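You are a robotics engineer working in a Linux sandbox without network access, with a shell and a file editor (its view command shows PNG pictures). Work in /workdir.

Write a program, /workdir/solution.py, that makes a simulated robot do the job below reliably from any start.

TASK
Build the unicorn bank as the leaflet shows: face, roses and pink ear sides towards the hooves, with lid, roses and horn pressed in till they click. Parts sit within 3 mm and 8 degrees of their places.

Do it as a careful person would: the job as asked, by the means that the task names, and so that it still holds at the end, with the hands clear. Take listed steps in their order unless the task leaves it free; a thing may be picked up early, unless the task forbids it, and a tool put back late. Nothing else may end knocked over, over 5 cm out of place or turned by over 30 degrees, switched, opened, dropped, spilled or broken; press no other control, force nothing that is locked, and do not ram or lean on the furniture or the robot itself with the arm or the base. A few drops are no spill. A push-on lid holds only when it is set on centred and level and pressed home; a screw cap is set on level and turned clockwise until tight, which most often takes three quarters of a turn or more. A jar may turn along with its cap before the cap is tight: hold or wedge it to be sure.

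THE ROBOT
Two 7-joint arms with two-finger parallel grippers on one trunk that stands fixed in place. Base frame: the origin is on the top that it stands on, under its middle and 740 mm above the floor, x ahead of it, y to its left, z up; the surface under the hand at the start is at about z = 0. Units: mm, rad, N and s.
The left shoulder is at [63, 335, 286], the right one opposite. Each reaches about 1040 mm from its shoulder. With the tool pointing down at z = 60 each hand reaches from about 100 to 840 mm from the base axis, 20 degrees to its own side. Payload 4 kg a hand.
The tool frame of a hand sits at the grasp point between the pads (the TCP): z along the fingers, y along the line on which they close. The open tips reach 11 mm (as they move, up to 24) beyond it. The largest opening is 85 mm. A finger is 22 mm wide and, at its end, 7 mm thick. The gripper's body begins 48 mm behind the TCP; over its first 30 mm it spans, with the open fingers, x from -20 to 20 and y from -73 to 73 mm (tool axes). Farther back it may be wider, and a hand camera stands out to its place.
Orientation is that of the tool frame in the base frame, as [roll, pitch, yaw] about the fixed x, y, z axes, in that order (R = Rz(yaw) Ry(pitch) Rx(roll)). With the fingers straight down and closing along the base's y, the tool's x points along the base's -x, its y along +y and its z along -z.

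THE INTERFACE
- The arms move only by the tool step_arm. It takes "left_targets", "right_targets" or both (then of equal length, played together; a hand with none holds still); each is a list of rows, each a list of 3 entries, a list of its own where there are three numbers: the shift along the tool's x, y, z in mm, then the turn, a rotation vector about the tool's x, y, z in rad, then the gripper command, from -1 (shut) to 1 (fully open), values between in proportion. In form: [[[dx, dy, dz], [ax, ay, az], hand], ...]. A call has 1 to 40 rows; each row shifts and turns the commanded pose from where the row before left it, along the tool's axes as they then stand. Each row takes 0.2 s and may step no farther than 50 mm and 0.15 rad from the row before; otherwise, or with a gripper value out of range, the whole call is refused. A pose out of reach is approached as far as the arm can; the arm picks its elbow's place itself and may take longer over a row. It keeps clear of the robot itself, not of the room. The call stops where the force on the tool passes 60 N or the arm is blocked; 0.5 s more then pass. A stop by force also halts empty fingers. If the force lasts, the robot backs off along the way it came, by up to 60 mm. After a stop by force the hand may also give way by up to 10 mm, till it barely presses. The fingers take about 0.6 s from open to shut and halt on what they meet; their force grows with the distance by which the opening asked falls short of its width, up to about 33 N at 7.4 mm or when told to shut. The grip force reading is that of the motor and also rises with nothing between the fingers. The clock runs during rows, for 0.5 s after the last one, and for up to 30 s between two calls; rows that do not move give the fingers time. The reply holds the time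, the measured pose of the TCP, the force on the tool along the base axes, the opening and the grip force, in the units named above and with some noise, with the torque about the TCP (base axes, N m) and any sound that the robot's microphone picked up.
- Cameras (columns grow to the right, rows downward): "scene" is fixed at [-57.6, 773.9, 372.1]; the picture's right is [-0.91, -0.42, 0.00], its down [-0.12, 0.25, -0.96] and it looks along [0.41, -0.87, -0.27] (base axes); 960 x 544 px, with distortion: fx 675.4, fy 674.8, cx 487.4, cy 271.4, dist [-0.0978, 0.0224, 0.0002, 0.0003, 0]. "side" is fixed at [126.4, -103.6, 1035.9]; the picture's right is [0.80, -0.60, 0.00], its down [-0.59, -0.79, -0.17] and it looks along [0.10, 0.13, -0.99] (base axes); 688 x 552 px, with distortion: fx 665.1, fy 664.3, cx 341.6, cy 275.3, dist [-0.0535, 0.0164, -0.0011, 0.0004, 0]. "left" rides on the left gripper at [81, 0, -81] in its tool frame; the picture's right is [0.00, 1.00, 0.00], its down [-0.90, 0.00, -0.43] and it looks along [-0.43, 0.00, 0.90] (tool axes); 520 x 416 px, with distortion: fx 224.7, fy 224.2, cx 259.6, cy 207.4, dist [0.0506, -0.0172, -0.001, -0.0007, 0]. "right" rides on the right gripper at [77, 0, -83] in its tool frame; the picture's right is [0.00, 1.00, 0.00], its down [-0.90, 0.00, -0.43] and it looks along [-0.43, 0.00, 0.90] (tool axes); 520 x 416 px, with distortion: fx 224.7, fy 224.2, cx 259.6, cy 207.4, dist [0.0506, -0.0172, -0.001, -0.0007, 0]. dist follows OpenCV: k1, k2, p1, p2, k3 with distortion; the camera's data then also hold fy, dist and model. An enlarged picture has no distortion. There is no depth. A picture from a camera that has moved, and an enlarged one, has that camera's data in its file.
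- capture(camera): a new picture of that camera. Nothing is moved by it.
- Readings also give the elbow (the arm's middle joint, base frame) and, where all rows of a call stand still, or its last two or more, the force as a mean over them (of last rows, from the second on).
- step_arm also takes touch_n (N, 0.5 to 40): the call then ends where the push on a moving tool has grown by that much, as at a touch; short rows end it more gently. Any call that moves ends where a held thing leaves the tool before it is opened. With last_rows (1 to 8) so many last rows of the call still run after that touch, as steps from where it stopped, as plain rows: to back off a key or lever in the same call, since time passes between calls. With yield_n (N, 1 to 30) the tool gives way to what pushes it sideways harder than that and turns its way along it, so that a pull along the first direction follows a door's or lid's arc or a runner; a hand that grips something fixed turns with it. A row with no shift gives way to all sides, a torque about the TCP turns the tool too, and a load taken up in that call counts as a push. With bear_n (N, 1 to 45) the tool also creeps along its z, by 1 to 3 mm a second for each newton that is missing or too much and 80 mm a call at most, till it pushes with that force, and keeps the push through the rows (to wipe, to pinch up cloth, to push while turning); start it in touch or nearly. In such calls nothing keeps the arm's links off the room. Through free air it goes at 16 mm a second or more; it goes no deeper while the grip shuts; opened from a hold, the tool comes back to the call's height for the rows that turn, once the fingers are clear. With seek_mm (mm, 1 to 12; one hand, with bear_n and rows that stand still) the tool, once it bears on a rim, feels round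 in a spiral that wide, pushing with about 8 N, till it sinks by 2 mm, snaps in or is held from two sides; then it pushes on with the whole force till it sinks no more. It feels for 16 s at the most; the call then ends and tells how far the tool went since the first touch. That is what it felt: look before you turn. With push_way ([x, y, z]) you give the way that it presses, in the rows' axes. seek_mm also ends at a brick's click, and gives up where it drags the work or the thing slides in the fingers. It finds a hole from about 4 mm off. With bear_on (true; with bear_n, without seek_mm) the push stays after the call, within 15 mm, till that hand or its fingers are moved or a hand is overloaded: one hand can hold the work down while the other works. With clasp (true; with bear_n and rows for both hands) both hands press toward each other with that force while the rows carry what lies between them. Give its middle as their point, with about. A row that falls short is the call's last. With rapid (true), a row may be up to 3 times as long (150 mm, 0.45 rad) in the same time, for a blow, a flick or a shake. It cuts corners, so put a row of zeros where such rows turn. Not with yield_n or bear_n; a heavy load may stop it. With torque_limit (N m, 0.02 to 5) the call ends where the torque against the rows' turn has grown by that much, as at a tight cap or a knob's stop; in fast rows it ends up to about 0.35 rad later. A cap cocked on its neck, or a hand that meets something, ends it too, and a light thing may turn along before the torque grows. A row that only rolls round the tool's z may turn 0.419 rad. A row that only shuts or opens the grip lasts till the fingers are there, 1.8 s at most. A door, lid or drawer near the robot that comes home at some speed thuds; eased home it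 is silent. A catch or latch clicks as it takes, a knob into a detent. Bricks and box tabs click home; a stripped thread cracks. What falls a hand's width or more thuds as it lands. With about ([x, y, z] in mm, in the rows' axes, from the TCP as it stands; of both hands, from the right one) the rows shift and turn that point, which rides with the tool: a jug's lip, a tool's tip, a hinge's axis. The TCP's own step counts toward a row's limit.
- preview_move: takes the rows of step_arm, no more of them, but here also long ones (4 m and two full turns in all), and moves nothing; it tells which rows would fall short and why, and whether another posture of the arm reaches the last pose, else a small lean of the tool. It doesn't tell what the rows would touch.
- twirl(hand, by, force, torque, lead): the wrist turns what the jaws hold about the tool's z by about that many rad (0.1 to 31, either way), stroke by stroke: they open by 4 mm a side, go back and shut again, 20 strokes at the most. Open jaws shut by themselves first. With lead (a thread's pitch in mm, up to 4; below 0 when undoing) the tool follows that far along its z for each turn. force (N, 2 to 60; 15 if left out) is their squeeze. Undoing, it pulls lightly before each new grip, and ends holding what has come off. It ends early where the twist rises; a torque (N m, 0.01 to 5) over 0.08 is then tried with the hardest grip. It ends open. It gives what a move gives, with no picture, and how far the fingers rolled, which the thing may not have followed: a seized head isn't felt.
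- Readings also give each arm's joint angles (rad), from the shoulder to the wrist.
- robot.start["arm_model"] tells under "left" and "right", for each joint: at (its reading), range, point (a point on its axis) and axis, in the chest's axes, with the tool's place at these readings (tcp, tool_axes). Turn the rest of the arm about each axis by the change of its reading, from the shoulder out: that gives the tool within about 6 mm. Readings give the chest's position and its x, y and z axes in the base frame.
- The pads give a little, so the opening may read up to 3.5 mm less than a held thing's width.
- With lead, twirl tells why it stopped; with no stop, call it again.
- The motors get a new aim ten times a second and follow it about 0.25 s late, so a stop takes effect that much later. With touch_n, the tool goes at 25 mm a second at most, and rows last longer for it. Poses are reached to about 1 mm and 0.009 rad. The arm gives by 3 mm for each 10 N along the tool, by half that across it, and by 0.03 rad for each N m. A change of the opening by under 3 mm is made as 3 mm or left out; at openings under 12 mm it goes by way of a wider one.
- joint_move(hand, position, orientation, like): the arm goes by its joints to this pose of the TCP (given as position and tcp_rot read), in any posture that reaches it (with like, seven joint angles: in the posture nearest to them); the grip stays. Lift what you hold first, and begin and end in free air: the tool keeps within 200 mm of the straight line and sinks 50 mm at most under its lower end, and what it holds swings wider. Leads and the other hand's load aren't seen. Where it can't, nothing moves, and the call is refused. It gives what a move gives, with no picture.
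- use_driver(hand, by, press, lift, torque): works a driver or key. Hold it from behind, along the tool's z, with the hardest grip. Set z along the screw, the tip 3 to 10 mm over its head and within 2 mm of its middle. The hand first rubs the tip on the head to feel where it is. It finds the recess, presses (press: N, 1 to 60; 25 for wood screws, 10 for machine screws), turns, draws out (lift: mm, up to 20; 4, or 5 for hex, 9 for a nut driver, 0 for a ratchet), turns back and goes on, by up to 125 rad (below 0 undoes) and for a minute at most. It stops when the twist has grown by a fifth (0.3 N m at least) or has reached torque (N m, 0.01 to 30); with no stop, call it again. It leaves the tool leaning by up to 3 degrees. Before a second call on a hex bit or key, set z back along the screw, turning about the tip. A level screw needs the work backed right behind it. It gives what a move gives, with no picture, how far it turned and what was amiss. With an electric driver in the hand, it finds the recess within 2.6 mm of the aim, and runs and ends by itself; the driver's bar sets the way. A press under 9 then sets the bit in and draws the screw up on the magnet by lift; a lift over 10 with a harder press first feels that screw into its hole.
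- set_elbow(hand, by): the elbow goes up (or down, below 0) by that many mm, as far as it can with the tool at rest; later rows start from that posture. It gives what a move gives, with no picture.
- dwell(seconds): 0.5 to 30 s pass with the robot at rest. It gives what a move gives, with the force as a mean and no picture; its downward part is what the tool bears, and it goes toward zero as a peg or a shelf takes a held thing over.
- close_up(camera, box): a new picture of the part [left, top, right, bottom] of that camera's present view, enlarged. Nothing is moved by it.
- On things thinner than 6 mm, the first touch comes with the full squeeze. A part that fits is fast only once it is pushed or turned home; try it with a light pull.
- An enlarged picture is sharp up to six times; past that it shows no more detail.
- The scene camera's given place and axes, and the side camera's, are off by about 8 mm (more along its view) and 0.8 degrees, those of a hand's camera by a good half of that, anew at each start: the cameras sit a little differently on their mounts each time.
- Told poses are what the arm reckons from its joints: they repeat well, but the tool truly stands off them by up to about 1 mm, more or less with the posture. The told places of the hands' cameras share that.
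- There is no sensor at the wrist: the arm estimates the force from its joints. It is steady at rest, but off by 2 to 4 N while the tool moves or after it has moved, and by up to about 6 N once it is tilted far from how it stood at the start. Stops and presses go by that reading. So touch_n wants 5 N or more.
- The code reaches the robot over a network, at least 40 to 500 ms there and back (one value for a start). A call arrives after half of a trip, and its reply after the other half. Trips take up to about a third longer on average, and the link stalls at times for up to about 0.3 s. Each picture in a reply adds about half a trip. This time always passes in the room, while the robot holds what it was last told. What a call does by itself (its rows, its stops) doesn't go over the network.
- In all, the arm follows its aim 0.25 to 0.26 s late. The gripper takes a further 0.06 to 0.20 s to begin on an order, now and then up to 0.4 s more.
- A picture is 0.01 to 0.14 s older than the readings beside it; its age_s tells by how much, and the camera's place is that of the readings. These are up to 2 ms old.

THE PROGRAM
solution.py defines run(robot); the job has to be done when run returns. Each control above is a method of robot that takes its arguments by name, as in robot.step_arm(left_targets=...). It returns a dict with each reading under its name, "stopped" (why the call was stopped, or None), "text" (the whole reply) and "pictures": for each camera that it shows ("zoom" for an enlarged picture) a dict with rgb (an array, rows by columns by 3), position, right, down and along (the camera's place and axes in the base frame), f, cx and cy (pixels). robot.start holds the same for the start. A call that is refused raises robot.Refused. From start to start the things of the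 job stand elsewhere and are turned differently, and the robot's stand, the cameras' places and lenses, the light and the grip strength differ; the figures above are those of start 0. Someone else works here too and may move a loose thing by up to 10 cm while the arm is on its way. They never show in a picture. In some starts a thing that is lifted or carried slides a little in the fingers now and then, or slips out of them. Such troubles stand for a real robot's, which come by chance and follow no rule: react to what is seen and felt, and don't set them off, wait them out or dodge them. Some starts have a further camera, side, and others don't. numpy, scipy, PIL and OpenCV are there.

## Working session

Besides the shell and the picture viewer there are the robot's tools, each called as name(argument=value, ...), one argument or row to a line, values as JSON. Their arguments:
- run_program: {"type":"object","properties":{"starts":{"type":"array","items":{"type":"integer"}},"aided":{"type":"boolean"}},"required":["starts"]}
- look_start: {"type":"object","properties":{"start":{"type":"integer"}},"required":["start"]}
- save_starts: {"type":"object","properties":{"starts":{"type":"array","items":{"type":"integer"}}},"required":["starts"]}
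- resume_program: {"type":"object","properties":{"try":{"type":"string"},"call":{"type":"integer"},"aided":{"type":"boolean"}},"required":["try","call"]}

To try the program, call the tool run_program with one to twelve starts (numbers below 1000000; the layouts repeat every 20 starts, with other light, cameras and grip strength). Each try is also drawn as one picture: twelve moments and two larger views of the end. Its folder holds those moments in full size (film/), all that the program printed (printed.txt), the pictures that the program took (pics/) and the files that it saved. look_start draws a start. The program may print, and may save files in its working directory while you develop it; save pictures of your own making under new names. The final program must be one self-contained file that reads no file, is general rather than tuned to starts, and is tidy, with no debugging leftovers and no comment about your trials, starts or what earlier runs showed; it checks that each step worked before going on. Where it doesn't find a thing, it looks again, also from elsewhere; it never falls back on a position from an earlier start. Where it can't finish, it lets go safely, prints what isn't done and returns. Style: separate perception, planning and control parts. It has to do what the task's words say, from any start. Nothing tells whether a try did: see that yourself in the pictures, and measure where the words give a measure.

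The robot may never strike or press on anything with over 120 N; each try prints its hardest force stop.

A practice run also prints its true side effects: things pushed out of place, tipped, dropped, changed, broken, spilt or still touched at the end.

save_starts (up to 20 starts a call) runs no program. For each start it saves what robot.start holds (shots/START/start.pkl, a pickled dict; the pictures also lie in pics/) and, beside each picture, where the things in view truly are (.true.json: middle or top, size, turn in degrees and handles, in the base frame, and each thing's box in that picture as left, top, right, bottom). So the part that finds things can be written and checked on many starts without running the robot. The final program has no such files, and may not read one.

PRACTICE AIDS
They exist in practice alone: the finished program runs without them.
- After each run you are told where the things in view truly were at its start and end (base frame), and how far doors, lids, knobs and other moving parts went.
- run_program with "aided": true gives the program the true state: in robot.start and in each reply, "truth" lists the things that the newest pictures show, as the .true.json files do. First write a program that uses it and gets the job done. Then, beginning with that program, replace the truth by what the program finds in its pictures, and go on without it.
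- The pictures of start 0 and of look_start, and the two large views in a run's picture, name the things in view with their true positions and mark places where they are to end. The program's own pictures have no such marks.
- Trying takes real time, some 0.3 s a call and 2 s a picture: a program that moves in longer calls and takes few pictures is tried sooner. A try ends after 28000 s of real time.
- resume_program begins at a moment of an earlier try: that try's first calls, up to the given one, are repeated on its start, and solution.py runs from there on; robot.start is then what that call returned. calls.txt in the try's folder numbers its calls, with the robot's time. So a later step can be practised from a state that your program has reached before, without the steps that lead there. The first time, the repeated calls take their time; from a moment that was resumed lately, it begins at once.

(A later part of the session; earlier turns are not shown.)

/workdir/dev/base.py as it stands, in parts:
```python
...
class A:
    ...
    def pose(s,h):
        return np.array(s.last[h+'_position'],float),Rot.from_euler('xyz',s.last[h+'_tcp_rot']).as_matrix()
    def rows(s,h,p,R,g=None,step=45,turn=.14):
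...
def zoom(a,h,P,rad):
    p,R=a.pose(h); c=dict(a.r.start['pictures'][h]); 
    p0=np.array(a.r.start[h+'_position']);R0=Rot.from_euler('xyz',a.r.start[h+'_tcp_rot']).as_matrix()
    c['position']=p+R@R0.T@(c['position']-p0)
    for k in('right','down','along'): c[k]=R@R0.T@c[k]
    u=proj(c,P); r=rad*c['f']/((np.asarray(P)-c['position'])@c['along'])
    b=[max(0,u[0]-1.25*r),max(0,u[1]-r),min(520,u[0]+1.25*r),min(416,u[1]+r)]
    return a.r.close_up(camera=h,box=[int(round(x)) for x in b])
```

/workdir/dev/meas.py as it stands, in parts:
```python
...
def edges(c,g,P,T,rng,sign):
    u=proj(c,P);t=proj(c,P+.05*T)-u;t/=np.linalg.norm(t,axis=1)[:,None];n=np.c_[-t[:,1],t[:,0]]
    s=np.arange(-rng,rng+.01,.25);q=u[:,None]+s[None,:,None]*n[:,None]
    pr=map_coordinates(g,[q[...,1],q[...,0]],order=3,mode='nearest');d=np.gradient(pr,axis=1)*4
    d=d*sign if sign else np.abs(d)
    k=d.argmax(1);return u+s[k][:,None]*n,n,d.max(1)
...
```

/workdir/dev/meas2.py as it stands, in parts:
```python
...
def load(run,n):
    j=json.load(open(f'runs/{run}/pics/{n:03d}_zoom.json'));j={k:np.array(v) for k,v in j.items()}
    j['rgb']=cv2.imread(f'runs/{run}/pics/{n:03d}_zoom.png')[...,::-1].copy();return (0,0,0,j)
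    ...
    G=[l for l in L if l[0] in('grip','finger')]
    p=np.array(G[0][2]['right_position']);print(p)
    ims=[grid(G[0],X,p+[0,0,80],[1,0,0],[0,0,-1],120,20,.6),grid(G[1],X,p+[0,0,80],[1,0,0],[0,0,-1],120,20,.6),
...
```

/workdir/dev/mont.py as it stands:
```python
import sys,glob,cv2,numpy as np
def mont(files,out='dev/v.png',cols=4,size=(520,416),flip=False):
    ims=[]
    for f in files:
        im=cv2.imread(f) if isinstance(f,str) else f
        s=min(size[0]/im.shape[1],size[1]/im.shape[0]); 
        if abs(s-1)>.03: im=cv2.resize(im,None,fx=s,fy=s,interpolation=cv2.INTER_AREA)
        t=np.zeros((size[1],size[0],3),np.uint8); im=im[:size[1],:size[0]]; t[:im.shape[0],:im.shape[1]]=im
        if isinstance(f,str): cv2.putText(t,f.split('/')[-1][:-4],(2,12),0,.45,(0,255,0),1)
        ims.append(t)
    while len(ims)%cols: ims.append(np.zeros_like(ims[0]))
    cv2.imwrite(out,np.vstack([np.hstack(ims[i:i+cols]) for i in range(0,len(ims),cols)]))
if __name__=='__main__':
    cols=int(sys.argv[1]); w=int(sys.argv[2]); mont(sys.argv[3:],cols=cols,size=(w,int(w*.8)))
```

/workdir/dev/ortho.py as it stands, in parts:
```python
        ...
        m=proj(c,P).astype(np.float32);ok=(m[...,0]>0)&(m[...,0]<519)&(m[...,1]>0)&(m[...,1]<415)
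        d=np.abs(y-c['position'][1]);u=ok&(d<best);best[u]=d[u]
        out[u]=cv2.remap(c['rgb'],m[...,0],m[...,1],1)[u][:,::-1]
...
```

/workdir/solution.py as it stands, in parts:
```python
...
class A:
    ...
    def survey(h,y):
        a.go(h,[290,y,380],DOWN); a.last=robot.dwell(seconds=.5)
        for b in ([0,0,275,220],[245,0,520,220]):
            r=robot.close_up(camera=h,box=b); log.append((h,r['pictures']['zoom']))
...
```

View /workdir/dev/v.png

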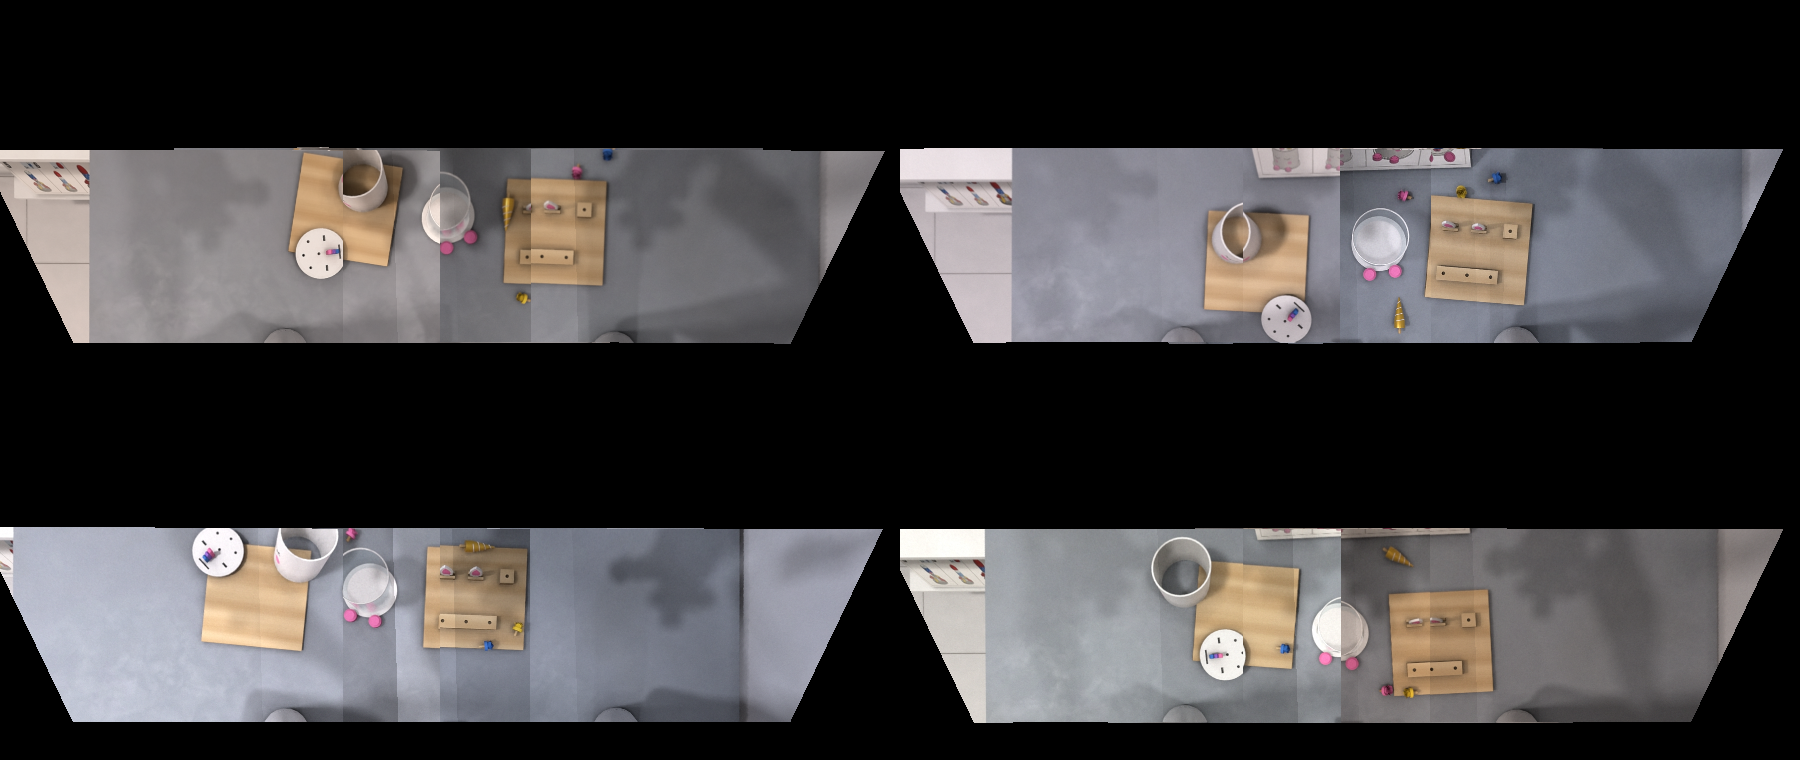

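```bash
mkdir -p /workdir/src; cd /workdir/src; cat > a_geometry.py <<'E'
"""Builds the unicorn bank: sleeve, lid, three roses, two ears and the horn.

The file has five parts: geometry and the parts' dimensions, perception (pictures to
poses), planning (poses to grasps and routes), control (routes to robot calls) and the
job itself.  Lengths are in mm, angles in rad, poses are 4 x 4 matrices in the base frame.
"""
import itertools
from collections import namedtuple

import cv2
import numpy as np
from scipy.optimize import least_squares
from scipy.spatial.transform import Rotation

# ======================================================================================
# Geometry
# ======================================================================================

X, Y, Z = np.eye(3)
DOWN = np.diag([-1.0, 1.0, -1.0])       # fingers down, camera towards the robot
DEG = np.pi / 180


class Trouble(Exception):
    """A step did not work out; the message tells what was seen or felt."""


def norm(v):
    return np.linalg.norm(v, axis=-1)


def unit(v):
    v = np.asarray(v, float)
    return v / np.maximum(norm(v), 1e-12)[..., None]


def wrap(angle):
    return (angle + np.pi) % (2 * np.pi) - np.pi


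def turn(vector):
    """The rotation matrix of a rotation vector."""
    return cv2.Rodrigues(np.array(vector, float))[0]


def turn_vector(rotation):
    return Rotation.from_matrix(rotation).as_rotvec()


def swing(a, b):
    """The rotation vector of the least turn that takes direction a to direction b."""
    axis = np.cross(a, b)
    angle = np.arctan2(norm(axis), np.dot(a, b))
    if norm(axis) < 1e-9:
        axis = np.cross(a, X if abs(a[0]) < 0.9 else Y)
    return unit(axis) * angle


def angle_between(a, b):
    return np.arccos(np.clip(np.sum(unit(a) * unit(b), axis=-1), -1, 1))


def heading(angle):
    return np.array([np.cos(angle), np.sin(angle), 0.0])


def frame(rotation=None, place=(0, 0, 0)):
    pose = np.eye(4)
    if rotation is not None:
        pose[:3, :3] = rotation
    pose[:3, 3] = place
    return pose


def level_frame(place, yaw):
    return frame(turn(Z * yaw), place)


def axis_frame(place, axis):
    """A pose whose z runs along the given axis."""
    return frame(turn(swing(Z, unit(axis))), place)


def yaw_of(pose):
    return np.arctan2(pose[1, 0] - pose[0, 1], pose[0, 0] + pose[1, 1])


def inverse(pose):
    return frame(pose[:3, :3].T, -pose[:3, :3].T @ pose[:3, 3])


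def apply(pose, points):
    return np.asarray(points, float) @ pose[:3, :3].T + pose[:3, 3]


def shifted(pose, shift):
    return frame(pose[:3, :3], pose[:3, 3] + shift)


def nudged(pose, change):
    """The pose shifted by change[:3] and turned about its own origin by change[3:]."""
    return frame(turn(change[3:]) @ pose[:3, :3], pose[:3, 3] + change[:3])


def difference(a, b):
    """The change that nudges pose a into pose b."""
    return np.r_[b[:3, 3] - a[:3, 3], turn_vector(b[:3, :3] @ a[:3, :3].T)]


def distance(a, b):
    return norm(a[:3, 3] - b[:3, 3])


def circle(radius, centre=(0, 0, 0), count=36):
    angles = np.linspace(0, 2 * np.pi, count, endpoint=False)
    return np.c_[np.cos(angles), np.sin(angles), np.zeros(count)] * radius + centre


def rectangle(centre, width, depth):
    corners = np.array([[-1, -1, 0], [1, -1, 0], [1, 1, 0], [-1, 1, 0]])
    return corners * [width / 2, depth / 2, 0] + centre


def grid(*axes):
    return np.array(list(itertools.product(*axes)), float)


# ======================================================================================
# Dimensions.  Every part's z points up when it is built in, and its -y to the hooves.
# ======================================================================================

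# Cup: origin in the middle of its foot.
CUP_HEIGHT, CUP_OUTER, CUP_INNER, CUP_FOOT = 90.0, 45.6, 44.0, 54.0
HOOVES, HOOF_RADIUS, HOOF_HEIGHT = np.array([[-25, -57.5, 0], [25, -57.5, 0]]), 12.5, 9.0

# Sleeve: origin in the middle of its upper rim.
SLEEVE_HEIGHT, SLEEVE_OUTER, SLEEVE_INNER = 85.0, 48.9, 46.4
SLEEVE_SEAT = 89.0                      # height of its rim on the cup
CHEEK_ANGLE, CHEEK_DEPTH = 35 * DEG, 57.0

# Lid: origin in the middle of its upper face.
LID_RADIUS, LID_DEPTH, LID_SEAT = 49.0, 13.4, 93.0
HOLE_RADIUS, SLOT_SIZE, COIN_SLOT_SIZE = 2.85, (11.5, 4.5), (28.0, 3.5)
COIN_SLOT = np.array([0, 36.5, 0])
MANE_CENTRE, MANE_SIZE = np.array([0, 21.5, 12.3]), np.array([8.5, 23.0, 24.6])

# Where the leaflet puts each part on the lid, in the leaflet's order.
ROSE_HOLES = {"blue": (-25.5, -22.5, 0), "pink": (0, -34, 0), "yellow": (25.5, -22.5, 0)}
EAR_SLOTS = {"left ear": (-29.1, 9, 0), "right ear": (29.1, 9, 0)}
HORN_HOLE = {"horn": (0, -4, 0)}
SEATS = {name: np.array(place, float)
         for name, place in {**ROSE_HOLES, **EAR_SLOTS, **HORN_HOLE}.items()}

# Roses and horn: origin where the peg meets the body.  Profiles are (height, radius).
PEG_LENGTH = 10.0
PEG = [(-10, 1.7), (-8.9, 2.75), (0, 2.75)]
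ROSE_DISC = [(0, 9.5), (6, 9.5)]
ROSE_PETALS = [(6, 6.8), (14, 9.5), (16.5, 5.0)]
HORN_BODY = [(0, 10.5), (15, 10.5), (60, 0.6)]

# Ear: origin where the tab meets the body.  Outlines are (half width, height).
EAR_THICKNESS, EAR_TAB = 4.0, (11.0, 10.0)
EAR_OUTLINE = [(10.5, 0), (12.5, 13), (10.8, 23), (6.0, 34), (0, 41)]
EAR_PINK = [(6.6, 4.6), (8.0, 13), (6.8, 21), (3.7, 29), (0, 34)]

# Parts boards and leaflet.
BOARD_SIZE, BOARD_TOP, RACK_TOP = 200.0, 9.0, 21.0
LEAFLET_WIDTH, LEAFLET_LENGTH, LEAFLET_SLOPE = 420.0, 297.0, 63 * DEG

# Gripper, in its tool frame.
MAX_OPENING, PAD_WIDTH, PAD_LENGTH, PAD_THICKNESS = 85.0, 22.0, 38.0, 7.0


def fingertip(opening):
    """How far the tips reach beyond the TCP at this opening."""
    return 24.0 - 13.0 * (opening / MAX_OPENING) ** 2


def finger_boxes(opening):
    """The fingers and the palm, as (low corner, high corner) in the tool frame."""
    tip, gap = fingertip(opening), opening / 2
    one_side = [((-11, gap, tip - PAD_LENGTH), (11, gap + PAD_THICKNESS, tip)),
                ((-7.5, gap + 5, tip - PAD_LENGTH), (7.5, gap + 13, tip - 7)),
                ((-15, gap, tip - 60), (15, gap + 30, tip - PAD_LENGTH))]
    boxes = [np.array(box, float) for box in one_side]
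    boxes += [np.sort(box * [1, -1, 1], axis=0) for box in boxes]
    return boxes + [np.array([(-19.0, -66, -100), (19, 66, -48)])]


def solid_of(profile, count=36):
    """Points on the rings of a turned profile."""
    return np.vstack([circle(radius, (0, 0, height), count) for height, radius in profile])


def mirrored(outline, y):
    """The closed loop of a symmetric flat outline, in the plane at that y."""
    half = np.array([(width, y, height) for width, height in outline], float)
    return np.vstack([half, half[-2::-1] * [-1, 1, 1]])


E
cat > b_vision.py <<'E'
# ======================================================================================
# Perception: pictures, and fitting a part's outline to their edges
# ======================================================================================

class Camera:
    """A hand camera: where it rides, how its mount is off, and its colour cast."""

    def __init__(self, picture, tool):
        self.told = inverse(tool) @ picture_pose(picture)
        self.correction = np.eye(4)
        self.calibrated = False
        self.lens = picture
        self.size = np.array(picture["rgb"].shape[1::-1])
        colours = picture["rgb"].reshape(-1, 3).astype(np.float32) + 1
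        grey = colours[(colours.min(1) > 50) & (colours.min(1) > 0.72 * colours.max(1))]
        cast = np.median(grey / grey.mean(1, keepdims=True), axis=0) if len(grey) else 1
        self.gain = np.float32(1 / cast)

    @property
    def mount(self):
        return self.told @ self.correction

    def box(self, tool, points):
        """The part of the camera's view that holds these points."""
        local = apply(inverse(tool @ self.mount), points)
        flat = local[:, :2] / np.maximum(local[:, 2:], 1)
        r2 = np.minimum((flat ** 2).sum(1, keepdims=True), 2.0)
        k1, k2 = self.lens["dist"][:2]
        pixels = flat * (1 + k1 * r2 + k2 * r2 ** 2) * self.lens["f"]
        pixels += [self.lens["cx"], self.lens["cy"]]
        middle = (pixels.min(0) + pixels.max(0)) / 2
        half = np.clip(max(np.ptp(pixels, axis=0) / self.size), 1 / 6, 1) * self.size / 2
        middle = np.clip(middle, half, self.size - half)
        return [int(round(v)) for v in np.r_[middle - half, middle + half]]


def picture_pose(picture):
    u, _, vt = np.linalg.svd(np.column_stack([picture[k] for k in ("right", "down", "along")]))
    return frame(u @ vt, picture["position"])


class View:
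    """An enlarged, undistorted picture with its camera and the hands that may block it."""

    def __init__(self, picture, camera, hands):
        self.rgb = cv2.GaussianBlur(picture["rgb"].astype(np.float32) * camera.gain, (0, 0), 0.6)
        self.grey = self.rgb.mean(2)
        self.focal = float(picture["f"])
        self.centre = np.array([picture["cx"], picture["cy"]], float)
        self.size = np.array(self.grey.shape[::-1])
        self.camera = camera
        self.told = picture_pose(picture)
        self.hands = hands

    @property
    def pose(self):
        return self.told @ self.camera.correction

    @property
    def eye(self):
        return self.pose[:3, 3]

    def project(self, points):
        local = apply(inverse(self.pose), points)
        return local[..., :2] / np.maximum(local[..., 2:], 1) * self.focal + self.centre

    def scale(self, point):
        """Pixels per mm at that point."""
        return self.focal / max(apply(inverse(self.pose), point)[2], 1)

    def rays(self, pixels):
        flat = (np.asarray(pixels, float) - self.centre) / self.focal
        return np.concatenate([flat, np.ones_like(flat[..., :1])], -1) @ self.pose[:3, :3].T

    def on_plane(self, pixels, point, normal=Z):
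        rays = self.rays(pixels)
        reach = np.dot(point - self.eye, normal) / np.minimum(rays @ normal, -0.05)
        return self.eye + rays * reach[..., None]

    def at_height(self, pixels, height):
        return self.on_plane(pixels, Z * height)

    def holds(self, pixels, border=2):
        return np.all((pixels > border) & (pixels < self.size - 1 - border), axis=-1)

    def sample(self, pixels, image=None):
        pixels = np.ascontiguousarray(pixels, np.float32)
        return cv2.remap(self.rgb if image is None else image, pixels, None, cv2.INTER_LINEAR,
                         borderMode=cv2.BORDER_REPLICATE)

    def behind_box(self, points, pose, box):
        """Which points are hidden by a box that is given in the frame of that pose."""
        eye = apply(inverse(pose), self.eye)
        way = apply(inverse(pose), points) - eye
        way = np.where(np.abs(way) < 1e-9, 1e-9, way)
        a, b = (box[0] - eye) / way, (box[1] - eye) / way
        enter, leave = np.minimum(a, b).max(-1), np.maximum(a, b).min(-1)
        return (enter < leave) & (enter < 1) & (leave > 0)

    def sees(self, points):
        """Which points lie in the picture and are not hidden by a hand."""
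        seen = self.holds(self.project(points))
        for tool, opening in self.hands:
            for box in finger_boxes(opening):
                seen &= ~self.behind_box(points, tool, box + [[-0.5], [0.5]])
        return seen


def tint(rgb, colour):
    """How clearly each pixel has that colour: above 1 it counts as that colour."""
    red, green, blue = np.moveaxis(rgb, -1, 0)
    total = red + green + blue + 25
    if colour == "blue":
        return np.minimum((blue - red) / 0.20, (green - red + 0.06 * total) / 0.08) / total
    if colour == "pink":
        return np.minimum((0.5 * (red + blue) - green) / 0.085, (red - blue) / 0.02) / total
    if colour == "wood":
        warm = (red - blue) / total
        return np.minimum(warm / 0.07, (0.075 - (0.5 * (red + blue) - green) / total) / 0.04)
    return (np.minimum(red, 1.3 * green) - blue) / total / 0.33       # yellow and gold


Contour = namedtuple("Contour", "points normals kind")
Contour.__doc__ = """Points of a part's outline in its own frame, their outward normals in a
picture, and what lies inside: 'dark', 'light', 'any' or a colour."""


def contour(view, pose, loop, kind, spacing=1.0, inward=False):
    """Spread points along a closed loop of the part."""
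    corners = view.project(apply(pose, loop))
    sides, flat = np.roll(loop, -1, 0) - loop, np.roll(corners, -1, 0) - corners
    counts = np.maximum(1, (norm(sides) / spacing).astype(int))
    side = np.repeat(np.arange(len(loop)), counts)
    share = (np.arange(len(side)) - np.repeat(np.cumsum(counts) - counts, counts) + 0.5)
    points = loop[side] + sides[side] * (share / counts[side])[:, None]
    winding = np.sign(np.sum(corners[:, 0] * flat[:, 1] - corners[:, 1] * flat[:, 0]))
    normals = unit(flat[:, ::-1] * [1, -1])[side] * winding * (-1 if inward else 1)
    return Contour(points, normals, kind)


def only(outline, keep):
    return Contour(outline.points[keep], outline.normals[keep], outline.kind)


def silhouette(view, pose, solid, kind, spacing=1.0):
    """The outline of a convex solid that is given by points."""
    pixels = view.project(apply(pose, solid)).astype(np.float32)
    return contour(view, pose, solid[cv2.convexHull(pixels, returnPoints=False)[:, 0]],
                   kind, spacing)


def covered(view, pose, points, solid, margin=0.0):
    """Which points of the part fall within the picture of a convex solid of it."""
    hull = cv2.convexHull(view.project(apply(pose, solid)).astype(np.float32))[:, 0]
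    sides = np.roll(hull, -1, 0) - hull
    outward = unit(sides[:, ::-1] * [1, -1])
    beyond = view.project(apply(pose, points)) @ outward.T - np.sum(hull * outward, 1)
    return beyond.max(1) < margin * view.scale(pose[:3, 3])


def find_edges(view, pixels, outline, reach):
    """The offset (px) of the best edge along each normal, and whether there is one."""
    offsets = np.arange(-reach - 3, reach + 3.01, 0.5)
    colours = view.sample(pixels[:, None] + offsets[:, None] * outline.normals[:, None])
    slope = (colours[:, 2:] - colours[:, :-2])[:, 3:-3]
    inside, outside = colours[:, :-8], colours[:, 8:]
    level = np.maximum(inside.mean(2), outside.mean(2)) + 20
    if outline.kind in ("dark", "light"):
        strength = slope.mean(2) * (1 if outline.kind == "dark" else -1)
    else:
        strength = norm(slope) / np.sqrt(3)
    weight = 1 - 0.4 * np.minimum(np.abs(offsets[4:-4]) / reach, 1) ** 2
    if outline.kind == "wood":
        weight = weight * (tint(inside, "wood") > 0.8)
    elif outline.kind not in ("dark", "light", "any"):
        within, without = tint(inside, outline.kind), tint(outside, outline.kind)
        weight = weight * ((within > 0.8) & (without < np.maximum(1.0, 0.6 * within)))
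    middle = strength[:, 1:-1]
    peak = (middle >= strength[:, :-2]) & (middle >= strength[:, 2:])
    rating = middle * peak * np.broadcast_to(weight, strength.shape)[:, 1:-1]
    best, row = rating.argmax(1) + 1, np.arange(len(pixels))
    before, at, after = (strength[row, best + k] for k in (-1, 0, 1))
    fraction = 0.5 * (before - after) / np.minimum(before - 2 * at + after, -1e-6)
    found = rating[row, best - 1] > 0.018 * level[row, best]
    return offsets[4:-4][best] + 0.5 * np.clip(fraction, -1, 1), found


Fit = namedtuple("Fit", "pose support")
Fit.__doc__ = "A part's pose, and the share of its visible outline that lies on edges."

FREE = np.array([20, 20, 20, 0.3, 0.3, 0.3])            # how far a fit may stray
STANDING = np.array([20, 20, 0.02, 1e-4, 1e-4, 0.3])


def match_outline(model, pose, views, reach):
    """For every visible outline point: its distance to an edge (px) and that one's slope."""
    misses, slopes, scales, count = [], [], [], 0
    for view in views:
        scale = view.scale(pose[:3, 3])
        for outline in model(view, pose):
            outline = only(outline, view.sees(apply(pose, outline.points)))
            if not len(outline.points):
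                continue
            points = apply(pose, outline.points)
            pixels = view.project(points)
            offset, found = find_edges(view, pixels, outline, max(1.5, round(reach * scale)))
            count += len(points)
            axes = view.pose[:3, :3]
            flat = (pixels - view.centre) / view.focal
            normal = np.c_[outline.normals, -np.sum(outline.normals * flat, 1)] @ axes.T
            normal *= view.focal / np.maximum((points - view.eye) @ axes[:, 2], 1)[:, None]
            slopes.append(np.c_[normal, np.cross(points - pose[:3, 3], normal)][found])
            misses.append(offset[found])
            scales.append(np.full(found.sum(), scale))
    if not count:
        return np.zeros(0), np.zeros((0, 6)), np.zeros(0), 0
    return np.concatenate(misses), np.vstack(slopes), np.concatenate(scales), count


def fit_outline(model, guess, views, reaches=(2, 1, 0.6, 0.6), freedom=FREE):
    """Move a part's model until its outline lies on the pictures' edges."""
    pose = guess
    for reach in reaches:
        misses, slopes, scales, count = match_outline(model, pose, views, reach)
        if len(misses) < 12:
            return Fit(pose, 0.0)
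        strayed, change = difference(guess, pose), np.zeros(6)
        for tolerance in (0.6, 0.35, 0.2, 0.2):
            spread = np.maximum(0.4, tolerance * reach * scales)
            weights = 1 / (spread ** 2 + (misses - slopes @ change) ** 2) ** 2 * spread ** 2
            normal = (slopes.T * weights) @ slopes + np.diag(1 / freedom ** 2)
            change = np.linalg.solve(normal, slopes.T @ (weights * misses)
                                     - strayed / freedom ** 2)
        pose = nudged(pose, change)
    close = np.abs(misses - slopes @ change) < np.maximum(0.8, 0.2 * scales)
    return Fit(pose, close.sum() / max(count, 30))


def best_fit(fits):
    return max(fits, key=lambda fit: fit.support, default=Fit(np.eye(4), 0.0))


E
cat > c_finders.py <<'E'
# ======================================================================================
# Perception: the parts' outlines, and finding each part
# ======================================================================================

Blob = namedtuple("Blob", "pixel place area mask")


def blobs(view, mask, height, least, most):
    """The patches of a mask whose area, seen at that height, lies in a range (mm2)."""
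    count, labels, stats, centres = cv2.connectedComponentsWithStats(mask.astype(np.uint8))
    found = []
    for index in range(1, count):
        place = view.at_height(centres[index], height)
        ray = view.rays(centres[index])
        area = stats[index, cv2.CC_STAT_AREA] / view.scale(place) ** 2 / norm(ray)
        if least <= area <= most:
            found.append(Blob(centres[index], place, area, labels == index))
    return found


def disc_kernel(diameter):
    size = max(3, int(diameter) | 1)
    return cv2.getStructuringElement(cv2.MORPH_ELLIPSE, (size, size))


def colour_mask(view, colour, gap=0):
    mask = (tint(view.rgb, colour) > 1).astype(np.uint8)
    return cv2.morphologyEx(mask, cv2.MORPH_CLOSE, disc_kernel(gap)) if gap else mask


# ---- cup -----------------------------------------------------------------------------

def hoof_outlines(view, pose):
    return [silhouette(view, pose, solid_of([(0, HOOF_RADIUS), (HOOF_HEIGHT, HOOF_RADIUS)])
                       + hoof, "pink", 2) for hoof in HOOVES]


def cup_outline(view, pose):
    rim = (0, 0, CUP_HEIGHT - 0.5)
    return hoof_outlines(view, pose) + [
        contour(view, pose, circle(CUP_OUTER, rim, 96), "light", 4),
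        contour(view, pose, circle(CUP_INNER, rim, 96), "light", 4, inward=True)]


def hoof_pairs(view):
    """Cup poses that would explain two pink patches as its hooves."""
    patches = blobs(view, colour_mask(view, "pink", 3 * view.scale(view.eye * [1, 1, 0])),
                    HOOF_HEIGHT / 2, 200, 900)
    for a, b in itertools.permutations(patches, 2):
        if abs(norm(b.place - a.place) - norm(HOOVES[1] - HOOVES[0])) < 7:
            along = b.place - a.place
            pose = level_frame((a.place + b.place) * [0.5, 0.5, 0], np.arctan2(along[1], along[0]))
            yield pose @ frame(place=-HOOVES.mean(0))


def find_cup(view):
    loose = STANDING if view.camera.calibrated else STANDING + [0, 0, 5, 0.01, 0.01, 0]
    return best_fit(fit_outline(cup_outline, guess, [view], (6, 4, 2, 1, 1), loose)
                    for guess in hoof_pairs(view))


# ---- sleeve --------------------------------------------------------------------------

def sleeve_outline(view, pose):
    return [contour(view, pose, circle(SLEEVE_OUTER, count=120), "light", 3),
            contour(view, pose, circle(SLEEVE_INNER, count=120), "light", 3, inward=True)]


def find_sleeve(view, cup):
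    """Look for the sleeve's bright rim as a ring in the plane where it stands."""
    height, step = SLEEVE_HEIGHT + 6, 1.5
    corners = view.at_height(grid((0, view.size[0]), (0, view.size[1])), height)[:, :2]
    low = np.maximum(corners.min(0), view.eye[:2] - 450)
    high = np.minimum(corners.max(0), view.eye[:2] + 450)
    xs, ys = np.meshgrid(*(np.arange(a, b, step) for a, b in zip(low, high)))
    plane = np.dstack([xs, ys, np.full_like(xs, height)])
    pixels = view.project(plane)
    white = view.sample(pixels, view.rgb.min(2))
    ridge = cv2.morphologyEx(white, cv2.MORPH_TOPHAT, disc_kernel(7 / step)) / (white + 20)
    ridge = np.minimum(ridge, 0.12) * view.holds(pixels)
    span = np.arange(-38, 39) * step
    radius = np.hypot(*np.meshgrid(span, span)) - (SLEEVE_OUTER + SLEEVE_INNER) / 2
    ring = np.exp(-(radius / 2.5) ** 2) - 0.3 * np.exp(-(radius / 8) ** 2)
    votes = cv2.filter2D(ridge.astype(np.float32), -1, ring, borderType=cv2.BORDER_CONSTANT)
    if cup is not None:
        votes[norm(plane[..., :2] - cup[:2, 3]) < 60] = 0
    fits = []
    for _ in range(3):
        place = plane.reshape(-1, 3)[votes.argmax()]
        votes[norm(plane - place) < 15] = 0
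        freedom = np.array([10, 10, 3, 0.05, 0.05, 1e-3])
        fits.append(fit_outline(sleeve_outline, frame(place=place), [view],
                                (6, 5, 4, 3, 2, 1, 1), freedom))
    return best_fit(fits)


def find_face(views, pose):
    """The sleeve's pose turned so that -y runs through the face, and the cheeks seen."""
    angles = np.arange(360) * DEG
    around = np.c_[np.sin(angles), -np.cos(angles), np.zeros(360)]
    wall = around * SLEEVE_OUTER - Z * (CHEEK_DEPTH + np.linspace(-2.5, 2.5, 5))[:, None, None]
    wall, outward = apply(pose, wall), around @ pose[:3, :3].T
    pink, weight = np.zeros(360), np.zeros(360)
    for view in views:
        facing = np.sum(unit(view.eye - wall[2]) * outward, 1)
        facing = facing * (facing > 0.1) * view.sees(wall[2])
        pink += facing * (tint(view.sample(view.project(wall)), "pink") > 0.8).mean(0)
        weight += facing
    evidence = np.where(weight > 0, 2 * pink / np.maximum(weight, 1e-9) - 1, 0)
    cheek = np.exp(-(wrap(angles[:, None] - angles) / (7 * DEG)) ** 2)
    cheek = cheek @ evidence / cheek[0].sum()
    offset = int(round(CHEEK_ANGLE / DEG))
    pair = np.array([np.roll(cheek, offset), np.roll(cheek, -offset)])
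    best = (pair.sum(0) + 2 * np.maximum(pair, 0).sum(0)).argmax()
    return pose @ level_frame((0, 0, 0), angles[best]), int((pair[:, best] > 0.2).sum())


# ---- lid -----------------------------------------------------------------------------

MANE_BOX = np.array([MANE_CENTRE - MANE_SIZE / 2 - 1, MANE_CENTRE + MANE_SIZE / 2 + 1])


def part_box(name):
    """A box round a part that stands in the lid, in the lid's frame."""
    half, height = ((13, 3), 42) if name in EAR_SLOTS else \
        ((11, 11), 18 if name in ROSE_HOLES else 60)
    return SEATS[name] + [(-half[0], -half[1], -1), (*half, height)]


def lid_model(filled=()):
    """The outline of the lid when the named parts already stand in it."""
    loops = [circle(HOLE_RADIUS, SEATS[name], 24) for name in (*ROSE_HOLES, *HORN_HOLE)]
    loops += [rectangle(SEATS[name], *SLOT_SIZE) for name in EAR_SLOTS]
    loops.append(rectangle(COIN_SLOT, *COIN_SLOT_SIZE))
    boxes = [MANE_BOX] + [part_box(name) for name in filled]

    def outline(view, pose):
        parts = [contour(view, pose, loop, "dark") for loop in loops]
        parts.append(contour(view, pose, circle(LID_RADIUS, count=96), "light", 3))
        return [only(part, ~np.any([view.behind_box(apply(pose, part.points), pose, box)
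                                    for box in boxes], axis=0)) for part in parts]
    return outline


def find_lid(view, plane):
    """Look for the pattern of the lid's holes, on about the x-y plane of the given pose."""
    white = view.rgb.min(2)
    scale = view.scale(view.on_plane(view.size / 2, plane[:3, 3], plane[:3, 2]))
    face = cv2.morphologyEx(view.grey, cv2.MORPH_CLOSE, disc_kernel(9 * scale))
    plain = cv2.morphologyEx(white, cv2.MORPH_CLOSE, disc_kernel(9 * scale)) > 0.75 * face
    count, _, stats, centres = cv2.connectedComponentsWithStats(
        ((view.grey < 0.68 * face) & plain).astype(np.uint8))
    areas = stats[1:, cv2.CC_STAT_AREA] / scale ** 2
    pixels = centres[1:][(areas > 7) & (areas < 90)][:150]
    if len(pixels) < 5:
        return best_fit([])
    spots = apply(inverse(plane), view.on_plane(pixels, plane[:3, 3], plane[:3, 2])) @ [1, 1j, 0]
    seats = np.array(list(SEATS.values()))
    pattern, guesses = seats @ [1, 1j, 0], []
    for i, j in itertools.combinations(range(len(pattern)), 2):
        ratio = (spots[None] - spots[:, None]) / (pattern[j] - pattern[i])
        a, b = np.nonzero(np.abs(np.abs(ratio) - 1) < 0.14)
        expected = spots[a, None] + ratio[a, b, None] * (pattern - pattern[i])
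        gaps = np.abs(expected[..., None] - spots)
        costs = np.minimum(gaps.min(2), 3.5).sum(1)
        guesses += [(costs[k], ratio[a[k], b[k]], expected[k], gaps[k]) for k in costs.argsort()[:2]]
    fits, tried = [], []
    for _, ratio, expected, gaps in sorted(guesses, key=lambda guess: guess[0]):
        matched = gaps.min(1) < 3.5
        if matched.sum() < 5 or any(np.abs(expected - old).max() < 8 for old in tried):
            continue
        tried.append(expected)
        origin = expected[0] - ratio * pattern[0]
        guess = plane @ level_frame((origin.real, origin.imag, 0), np.angle(ratio))
        seen = pixels[gaps.argmin(1)[matched]]
        change = least_squares(lambda x: np.r_[
            (view.project(apply(nudged(guess, x), seats[matched])) - seen).ravel(), x[3:5] * 4],
            np.zeros(6), x_scale=FREE).x
        fits.append(fit_outline(lid_model(), nudged(guess, change), [view], (2, 1.5, 1, 0.6)))
        if len(fits) == 4 or fits[-1].support > 0.7:
            break
    return best_fit(fits)


def calibrate(camera, sightings):
    """Correct a camera's mount so that its (view, lid pose) pairs agree; returns the misfit."""
    marks = np.array([*SEATS.values(), COIN_SLOT])
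    seen = [view.project(apply(lid, marks)) for view, lid in sightings]
    before, first = camera.correction, sightings[0][1]

    def misfit(x):
        camera.correction = nudged(np.eye(4), x[:6])
        lid = nudged(first, x[6:])
        errors = [(view.project(apply(lid, marks)) - pixels).ravel() / view.scale(lid[:3, 3])
                  for (view, _), pixels in zip(sightings, seen)]
        return np.concatenate(errors + [0.15 * x[:6] / [4, 4, 4, 0.008, 0.008, 0.008]])

    solution = least_squares(misfit, np.zeros(12), x_scale=np.r_[FREE, FREE]).x
    worst = np.abs(misfit(solution)[:-6]).max()
    camera.calibrated = worst < 0.8
    if not camera.calibrated:
        camera.correction = before
    return nudged(first, solution[6:]), worst


E
cd ..; cat > dev/lib.py <<'E'
import glob,sys,pickle,json,os
_ns=globals()
for _f in sorted(glob.glob('/workdir/src/[a-y]_*.py')): exec(compile(open(_f).read(),_f,'exec'),_ns)
sys.path.insert(0,'/workdir/dev')
from mont import mont
def tool_of(r,h): return frame(Rotation.from_euler('xyz',r[h+'_tcp_rot']).as_matrix(),r[h+'_position'])
def cams(s):
    d=pickle.load(open(f'/workdir/shots/{s}/start.pkl','rb'))
    return {h:Camera(d['pictures'][h],tool_of(d,h)) for h in('left','right')}
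def truth(s):
    T={}
    for f in glob.glob(f'/workdir/shots/{s%20}/pics/*.true.json'):
        for t in json.load(open(f))['things']: T[(t['name'],tuple(t['centre']))]=t
    return list(T.values())
def true(s,name): return [t for t in truth(s) if name in t['name'] and 'board' not in t['name'].replace(name,'')]
def draw(view,items,k=1):
    im=np.clip(view.rgb[...,::-1],0,255).astype(np.uint8).copy()
    if k!=1: im=cv2.resize(im,None,fx=k,fy=k,interpolation=cv2.INTER_CUBIC)
    for model,pose in items:
        for o in model(view,pose):
            P=apply(pose,o.points);u=(view.project(P)+.5)*k-.5
            for (a,b),s in zip(u,view.sees(P)):
                if 0<=a<im.shape[1]-1 and 0<=b<im.shape[0]-1: im[int(round(b)),int(round(a))]=(0,255,0) if s else (0,0,255)
    return im
def pp(T): return f'{T[:3,3].round(2)} yaw {np.degrees(yaw_of(T)):.1f} tilt {np.degrees(angle_between(T[:3,2],Z)):.1f}'
E
cat > dev/t1.py <<'E'
from lib import *
import time
C=cams(17);L=pickle.load(open('runs/004_start17/log.pkl','rb'))
V=lambda tag:[View(l[3],C[l[1]],[(tool_of(l[2],l[1]),85)]) for l in L if l[0]==tag]
S=[]
for v in V('lid'):
    t=time.time();f=find_lid(v,frame(place=(0,0,20)));print(pp(f.pose),round(f.support,2),round(time.time()-t,2));S.append((v,f.pose))
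lid,w=calibrate(C['left'],S);print(pp(lid),w,difference(np.eye(4),C['left'].correction).round(4))
for v in V('lid'):
    f=fit_outline(lid_model(),lid,[v]);print(pp(f.pose),round(f.support,2))
for v in V('cup'):
    f=find_cup(v);print('cup',pp(f.pose),round(f.support,2))
cup=f.pose
for v in V('sleeve'):
    f=find_sleeve(v,cup);print('sleeve',pp(f.pose),round(f.support,2))
f=fit_outline(sleeve_outline,f.pose,V('sleeve'));p,n=find_face(V('sleeve'),f.pose);print(pp(p),n,f.support)
ims=[]
for v in V('sleeve')[:2]:
    a,z=np.meshgrid(np.arange(-90,90.1,.25)*DEG,np.arange(0,85,.25))
    W=apply(p,np.dstack([np.sin(a)*48.9,-np.cos(a)*48.9,-z]));im=v.sample(v.project(W))
    m=tint(im,'pink')>.8
    for s in(a<0,a>0):
        if (m&s).sum(): print(np.degrees(a[m&s].mean()),z[m&s].mean(),np.degrees(np.ptp(a[m&s])),np.ptp(z[m&s]))
mont([draw(V('cup')[1],[(cup_outline,cup)],1.5),draw(V('cup')[0],[(cup_outline,cup)],1.5)],cols=2,size=(780,624))
for s in range(10):
    C=cams(s);views=[View(c,C[h],[]) for h,c in pickle.load(open(f'runs/007_start{s}/survey.pkl','rb'))][:4]
    t=time.time();cf=[find_cup(v) for v in views];c=best_fit(cf)
    lf=[find_lid(v,frame(place=(0,0,20))) for v in views];sf=[find_sleeve(v,c.pose) for v in views]
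    print(s,round(time.time()-t,1))
    for n,fs in(('cup',cf),('lid',lf),('sleeve',sf)):
        T=true(s,n)[0];print('  ',n,T['centre'],T['yaw'],T['tilt'],'|',pp(best_fit(fs).pose),[(round(f.support,2),int(norm(f.pose[:2,3]-T['centre'][:2]))) for f in fs if f.support])
E
python3 dev/t1.py | sed 's/np.float64//g'
```

```text
[234.11 339.61  26.28] yaw -158.2 tilt 0.5 1.0 0.14
[232.94 339.35  25.41] yaw -158.0 tilt 0.7 1.0 0.13
[230.92 336.9   25.24] yaw -158.0 tilt 0.7 0.99 0.14
[230.99 335.52  26.77] yaw -158.2 tilt 0.5 1.0 0.13
[235.24 329.69  25.19] yaw -158.0 tilt 0.7 1.0 0.14
[236.43 329.7   25.41] yaw -158.0 tilt 0.7 1.0 0.13
[232.59 330.12  25.66] yaw -158.1 tilt 0.7 1.0 0.14
[235.88 340.03  25.51] yaw -158.1 tilt 0.6 0.97 0.14
[235.92 335.02  22.63] yaw -158.3 tilt 0.1 0.14074174857437052 [-3.1848e+00  3.1200e-01  3.5430e+00 -6.4000e-03 -6.3000e-03  2.7000e-03]
[235.84 335.06  22.68] yaw -158.4 tilt 0.2 1.0
[235.88 334.91  22.77] yaw -158.3 tilt 0.3 1.0
[235.87 334.93  22.61] yaw -158.3 tilt 0.3 0.99
[235.95 335.08  22.89] yaw -158.3 tilt 0.1 1.0
[236.01 334.98  22.61] yaw -158.3 tilt 0.3 1.0
[235.89 335.08  22.81] yaw -158.3 tilt 0.2 1.0
[235.89 335.01  22.68] yaw -158.3 tilt 0.2 1.0
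[236.07 335.08  22.63] yaw -158.3 tilt 0.1 0.97
cup [223.94  79.85   0.  ] yaw 91.9 tilt 0.0 0.49
cup [224.7   79.99   0.  ] yaw 91.5 tilt 0.0 0.41
cup [224.1   80.42   0.  ] yaw 92.0 tilt 0.0 0.46
cup [223.36  80.     0.  ] yaw 92.0 tilt 0.0 0.51
sleeve [374.68 456.4   90.92] yaw -0.0 tilt 7.9 1.0
sleeve [375.37 456.16  90.76] yaw 0.0 tilt 7.8 1.0
sleeve [375.08 456.03  90.86] yaw 0.0 tilt 7.6 1.0
[375.14 456.03  90.99] yaw -26.0 tilt 7.8 2 0.8111111111111111
34.4097923276608 57.00930199019325 19.25 14.25
-34.157980016203076 57.02106400216041 19.75 14.75
35.29234399580493 57.33180388044048 20.25 14.75
0 0.8
   cup [323.0, 1.0, 45.0] -65.0 0 | [324.87   3.41  -6.11] yaw -65.3 tilt 0.3 [((0.81), 3), ((0.72), 3)]
   lid [257.0, 262.0, 28.0] -174.0 0 | [253.1  260.86  13.74] yaw -174.2 tilt 0.3 [((1.0), 4), ((0.98), 4)]
   sleeve [390.0, 176.0, 52.0] -155.0 0 | [385.09 174.7   84.84] yaw 0.0 tilt 0.2 [((0.13), 379), ((0.98), 4), ((0.99), 5), ((0.21), 520)]
1 0.8
   cup [320.0, -22.0, 45.0] -87.0 0 | [329.05 -21.6    2.6 ] yaw -86.3 tilt 0.3 [((0.69), 9), ((0.79), 9)]
   lid [216.0, 209.0, 27.0] 157.0 11 | [216.78 208.21  22.35] yaw 157.3 tilt 10.3 [((1.0), 1), ((1.0), 1)]
   sleeve [432.0, 310.0, 47.0] 62.0 6 | [269.58 -92.    90.96] yaw 0.0 tilt 0.7 [((0.16), 549), ((0.08), 87), ((0.22), 433), ((0.22), 373)]
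2 0.8
   cup [275.0, 100.0, 45.0] -90.0 0 | [283.5   96.27   2.95] yaw -89.5 tilt 0.7 [((0.28), 295), ((0.94), 9), ((0.8), 11)]
   lid [176.0, 253.0, 26.0] 105.0 10 | [179.09 248.81  23.43] yaw 105.7 tilt 10.3 [((1.0), 4), ((1.0), 5)]
   sleeve [339.0, 427.0, 50.0] -177.0 10 | [338.99 432.93  89.39] yaw 0.0 tilt 10.3 [((0.14), 478), ((1.0), 5), ((0.17), 498), ((1.0), 5)]
3 0.5
   cup [334.0, 164.0, 45.0] -103.0 0 | [339.43 160.66  -1.04] yaw -103.5 tilt 0.1 [((0.74), 6), ((0.67), 5)]
   lid [413.0, 462.0, 28.0] 43.0 0 | [410.96 458.87  20.81] yaw 42.5 tilt 0.5 [((0.94), 3), ((0.86), 3)]
   sleeve [409.0, 302.0, 49.0] 168.0 8 | [410.56 294.24  90.71] yaw 0.0 tilt 6.7 [((0.15), 332), ((0.98), 7), ((0.77), 7), ((0.13), 92)]
4 0.7
   cup [290.0, 7.0, 45.0] -81.0 0 | [300.95   5.76  -0.34] yaw -81.9 tilt 0.3 [((0.79), 11), ((0.77), 7)]
   lid [259.0, 157.0, 28.0] 71.0 0 | [263.91 154.36  20.82] yaw 69.8 tilt 0.4 [((1.0), 5), ((1.0), 2)]
   sleeve [377.0, 382.0, 47.0] 118.0 6 | [386.33 382.79  88.43] yaw -0.0 tilt 6.0 [((0.15), 526), ((1.0), 9), ((0.15), 324), ((0.98), 5)]
5 0.7
   cup [263.0, -57.0, 45.0] -83.0 0 | [155.49 -59.17  -6.48] yaw 96.7 tilt 0.5 [((0.62), 9), ((0.77), 107)]
   lid [124.0, 122.0, 26.0] -134.0 10 | [123.88 128.35  10.59] yaw -134.3 tilt 9.9 [((0.82), 5), ((0.82), 6)]
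   sleeve [284.0, 222.0, 52.0] -93.0 0 | [282.94 227.69  82.  ] yaw 0.0 tilt 0.3 [((0.34), 264), ((1.0), 5), ((0.98), 5), ((0.14), 484)]
6 0.7
   cup [248.0, 20.0, 45.0] -93.0 0 | [260.37  22.74  -2.09] yaw -92.6 tilt 0.2 [((0.78), 12), ((0.74), 15)]
   lid [207.0, 251.0, 28.0] 6.0 0 | [211.37 254.19  17.1 ] yaw 6.9 tilt 0.7 [((0.97), 3), ((0.98), 5)]
   sleeve [351.0, 333.0, 48.0] 177.0 7 | [353.64 342.48  85.47] yaw -0.0 tilt 6.5 [((0.12), 358), ((1.0), 9), ((1.0), 9), ((0.99), 8)]
7 0.7
   cup [325.0, -50.0, 45.0] -90.0 0 | [334.39 -46.32  -6.01] yaw -89.7 tilt 0.4 [((0.68), 9), ((0.78), 10)]
   lid [148.0, 97.0, 19.0] -168.0 0 | [148.64  98.02   7.24] yaw -168.0 tilt 0.3 [((1.0), 1), ((1.0), 2)]
   sleeve [265.0, 261.0, 52.0] -86.0 0 | [265.47 263.88  86.02] yaw -0.0 tilt 0.4 [((0.15), 408), ((1.0), 2), ((0.99), 2), ((0.21), 426)]
8 0.7
   cup [311.0, 158.0, 45.0] -112.0 0 | [316.55 143.62   3.91] yaw -111.7 tilt 0.5 [((0.84), 15), ((0.81), 16)]
   lid [235.0, 337.0, 28.0] -118.0 0 | [232.95 324.64  24.34] yaw -118.0 tilt 0.1 [((1.0), 12), ((0.97), 12)]
   sleeve [326.0, 525.0, 48.0] 157.0 7 | [321.05 519.49  91.85] yaw -0.0 tilt 7.3 [((0.12), 592), ((1.0), 7), ((0.17), 456), ((1.0), 6)]
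9 0.7
   cup [356.0, 21.0, 45.0] -91.0 0 | [ 3.6691e+02  2.4170e+01 -5.0000e-02] yaw -91.4 tilt 0.2 [((0.74), 12), ((0.77), 11)]
   lid [372.0, 200.0, 28.0] -56.0 0 | [375.66 202.56  22.7 ] yaw -55.7 tilt 0.7 [((1.0), 4), ((1.0), 4)]
   sleeve [444.0, 366.0, 48.0] -46.0 6 | [346.43  83.35  90.53] yaw 0.0 tilt 7.7 [((0.15), 439), ((0.19), 206), ((0.25), 299), ((0.22), 379)]
```

```bash
cd /workdir; cat > dev/t2.py <<'E'
from lib import *
C=cams(17);L=pickle.load(open('runs/004_start17/log.pkl','rb'))
V=lambda tag:[View(l[3],C[l[1]],[(tool_of(l[2],l[1]),85)]) for l in L if l[0]==tag]
calibrate(C['left'],[(v,find_lid(v,frame(place=(0,0,20))).pose) for v in V('lid')])
g=level_frame((339,84,0),-88*DEG)
for v in V('cup'):
    f=fit_outline(cup_outline,g,[v],(2,1,1),STANDING);print(pp(f.pose),f.support)
    for k in range(4):
        m,_,s,n=match_outline(lambda v,p:cup_outline(v,p)[k:k+1],f.pose,[v],1.5);print('  ',k,n,len(m),np.percentile(m/s,[10,50,90]).round(2))
mont([draw(V('cup')[1],[(cup_outline,f.pose)],1.7),draw(V('cup')[2],[(cup_outline,f.pose)],1.7)],cols=2,size=(884,707))
E
python3 dev/t2.py
```

```text
[339.59  84.03  -0.  ] yaw -87.7 tilt 0.0 0.3892857142857143
   0 44 36 [-1.73  0.15  0.55]
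   1 44 35 [-1.71  0.06  0.86]
   2 96 96 [-0.16  0.31  0.75]
   3 96 96 [-0.82  0.09  0.58]
[339.71  83.55   0.  ] yaw -87.8 tilt 0.0 0.34765625
   0 20 20 [-0.03  0.09  0.48]
   1 44 43 [-0.07  0.28  0.58]
   2 96 88 [-1.48  0.38  0.89]
   3 96 83 [-0.19  0.41  0.8 ]
[339.25  84.59   0.  ] yaw -87.9 tilt 0.0 0.36428571428571427
   0 44 38 [-0.49  0.17  0.37]
   1 44 44 [-0.21  0.23  0.52]
   2 96 89 [-1.06 -0.4   1.42]
   3 96 67 [-1.35 -0.34  0.16]
[3.3943e+02 8.4420e+01 1.0000e-02] yaw -87.6 tilt 0.0 0.3464285714285714
   0 44 38 [-1.39  0.07  0.8 ]
   1 44 36 [-1.49  0.18  1.18]
   2 96 92 [0.   0.29 0.78]
   3 96 91 [-1.16 -0.88  0.19]
```

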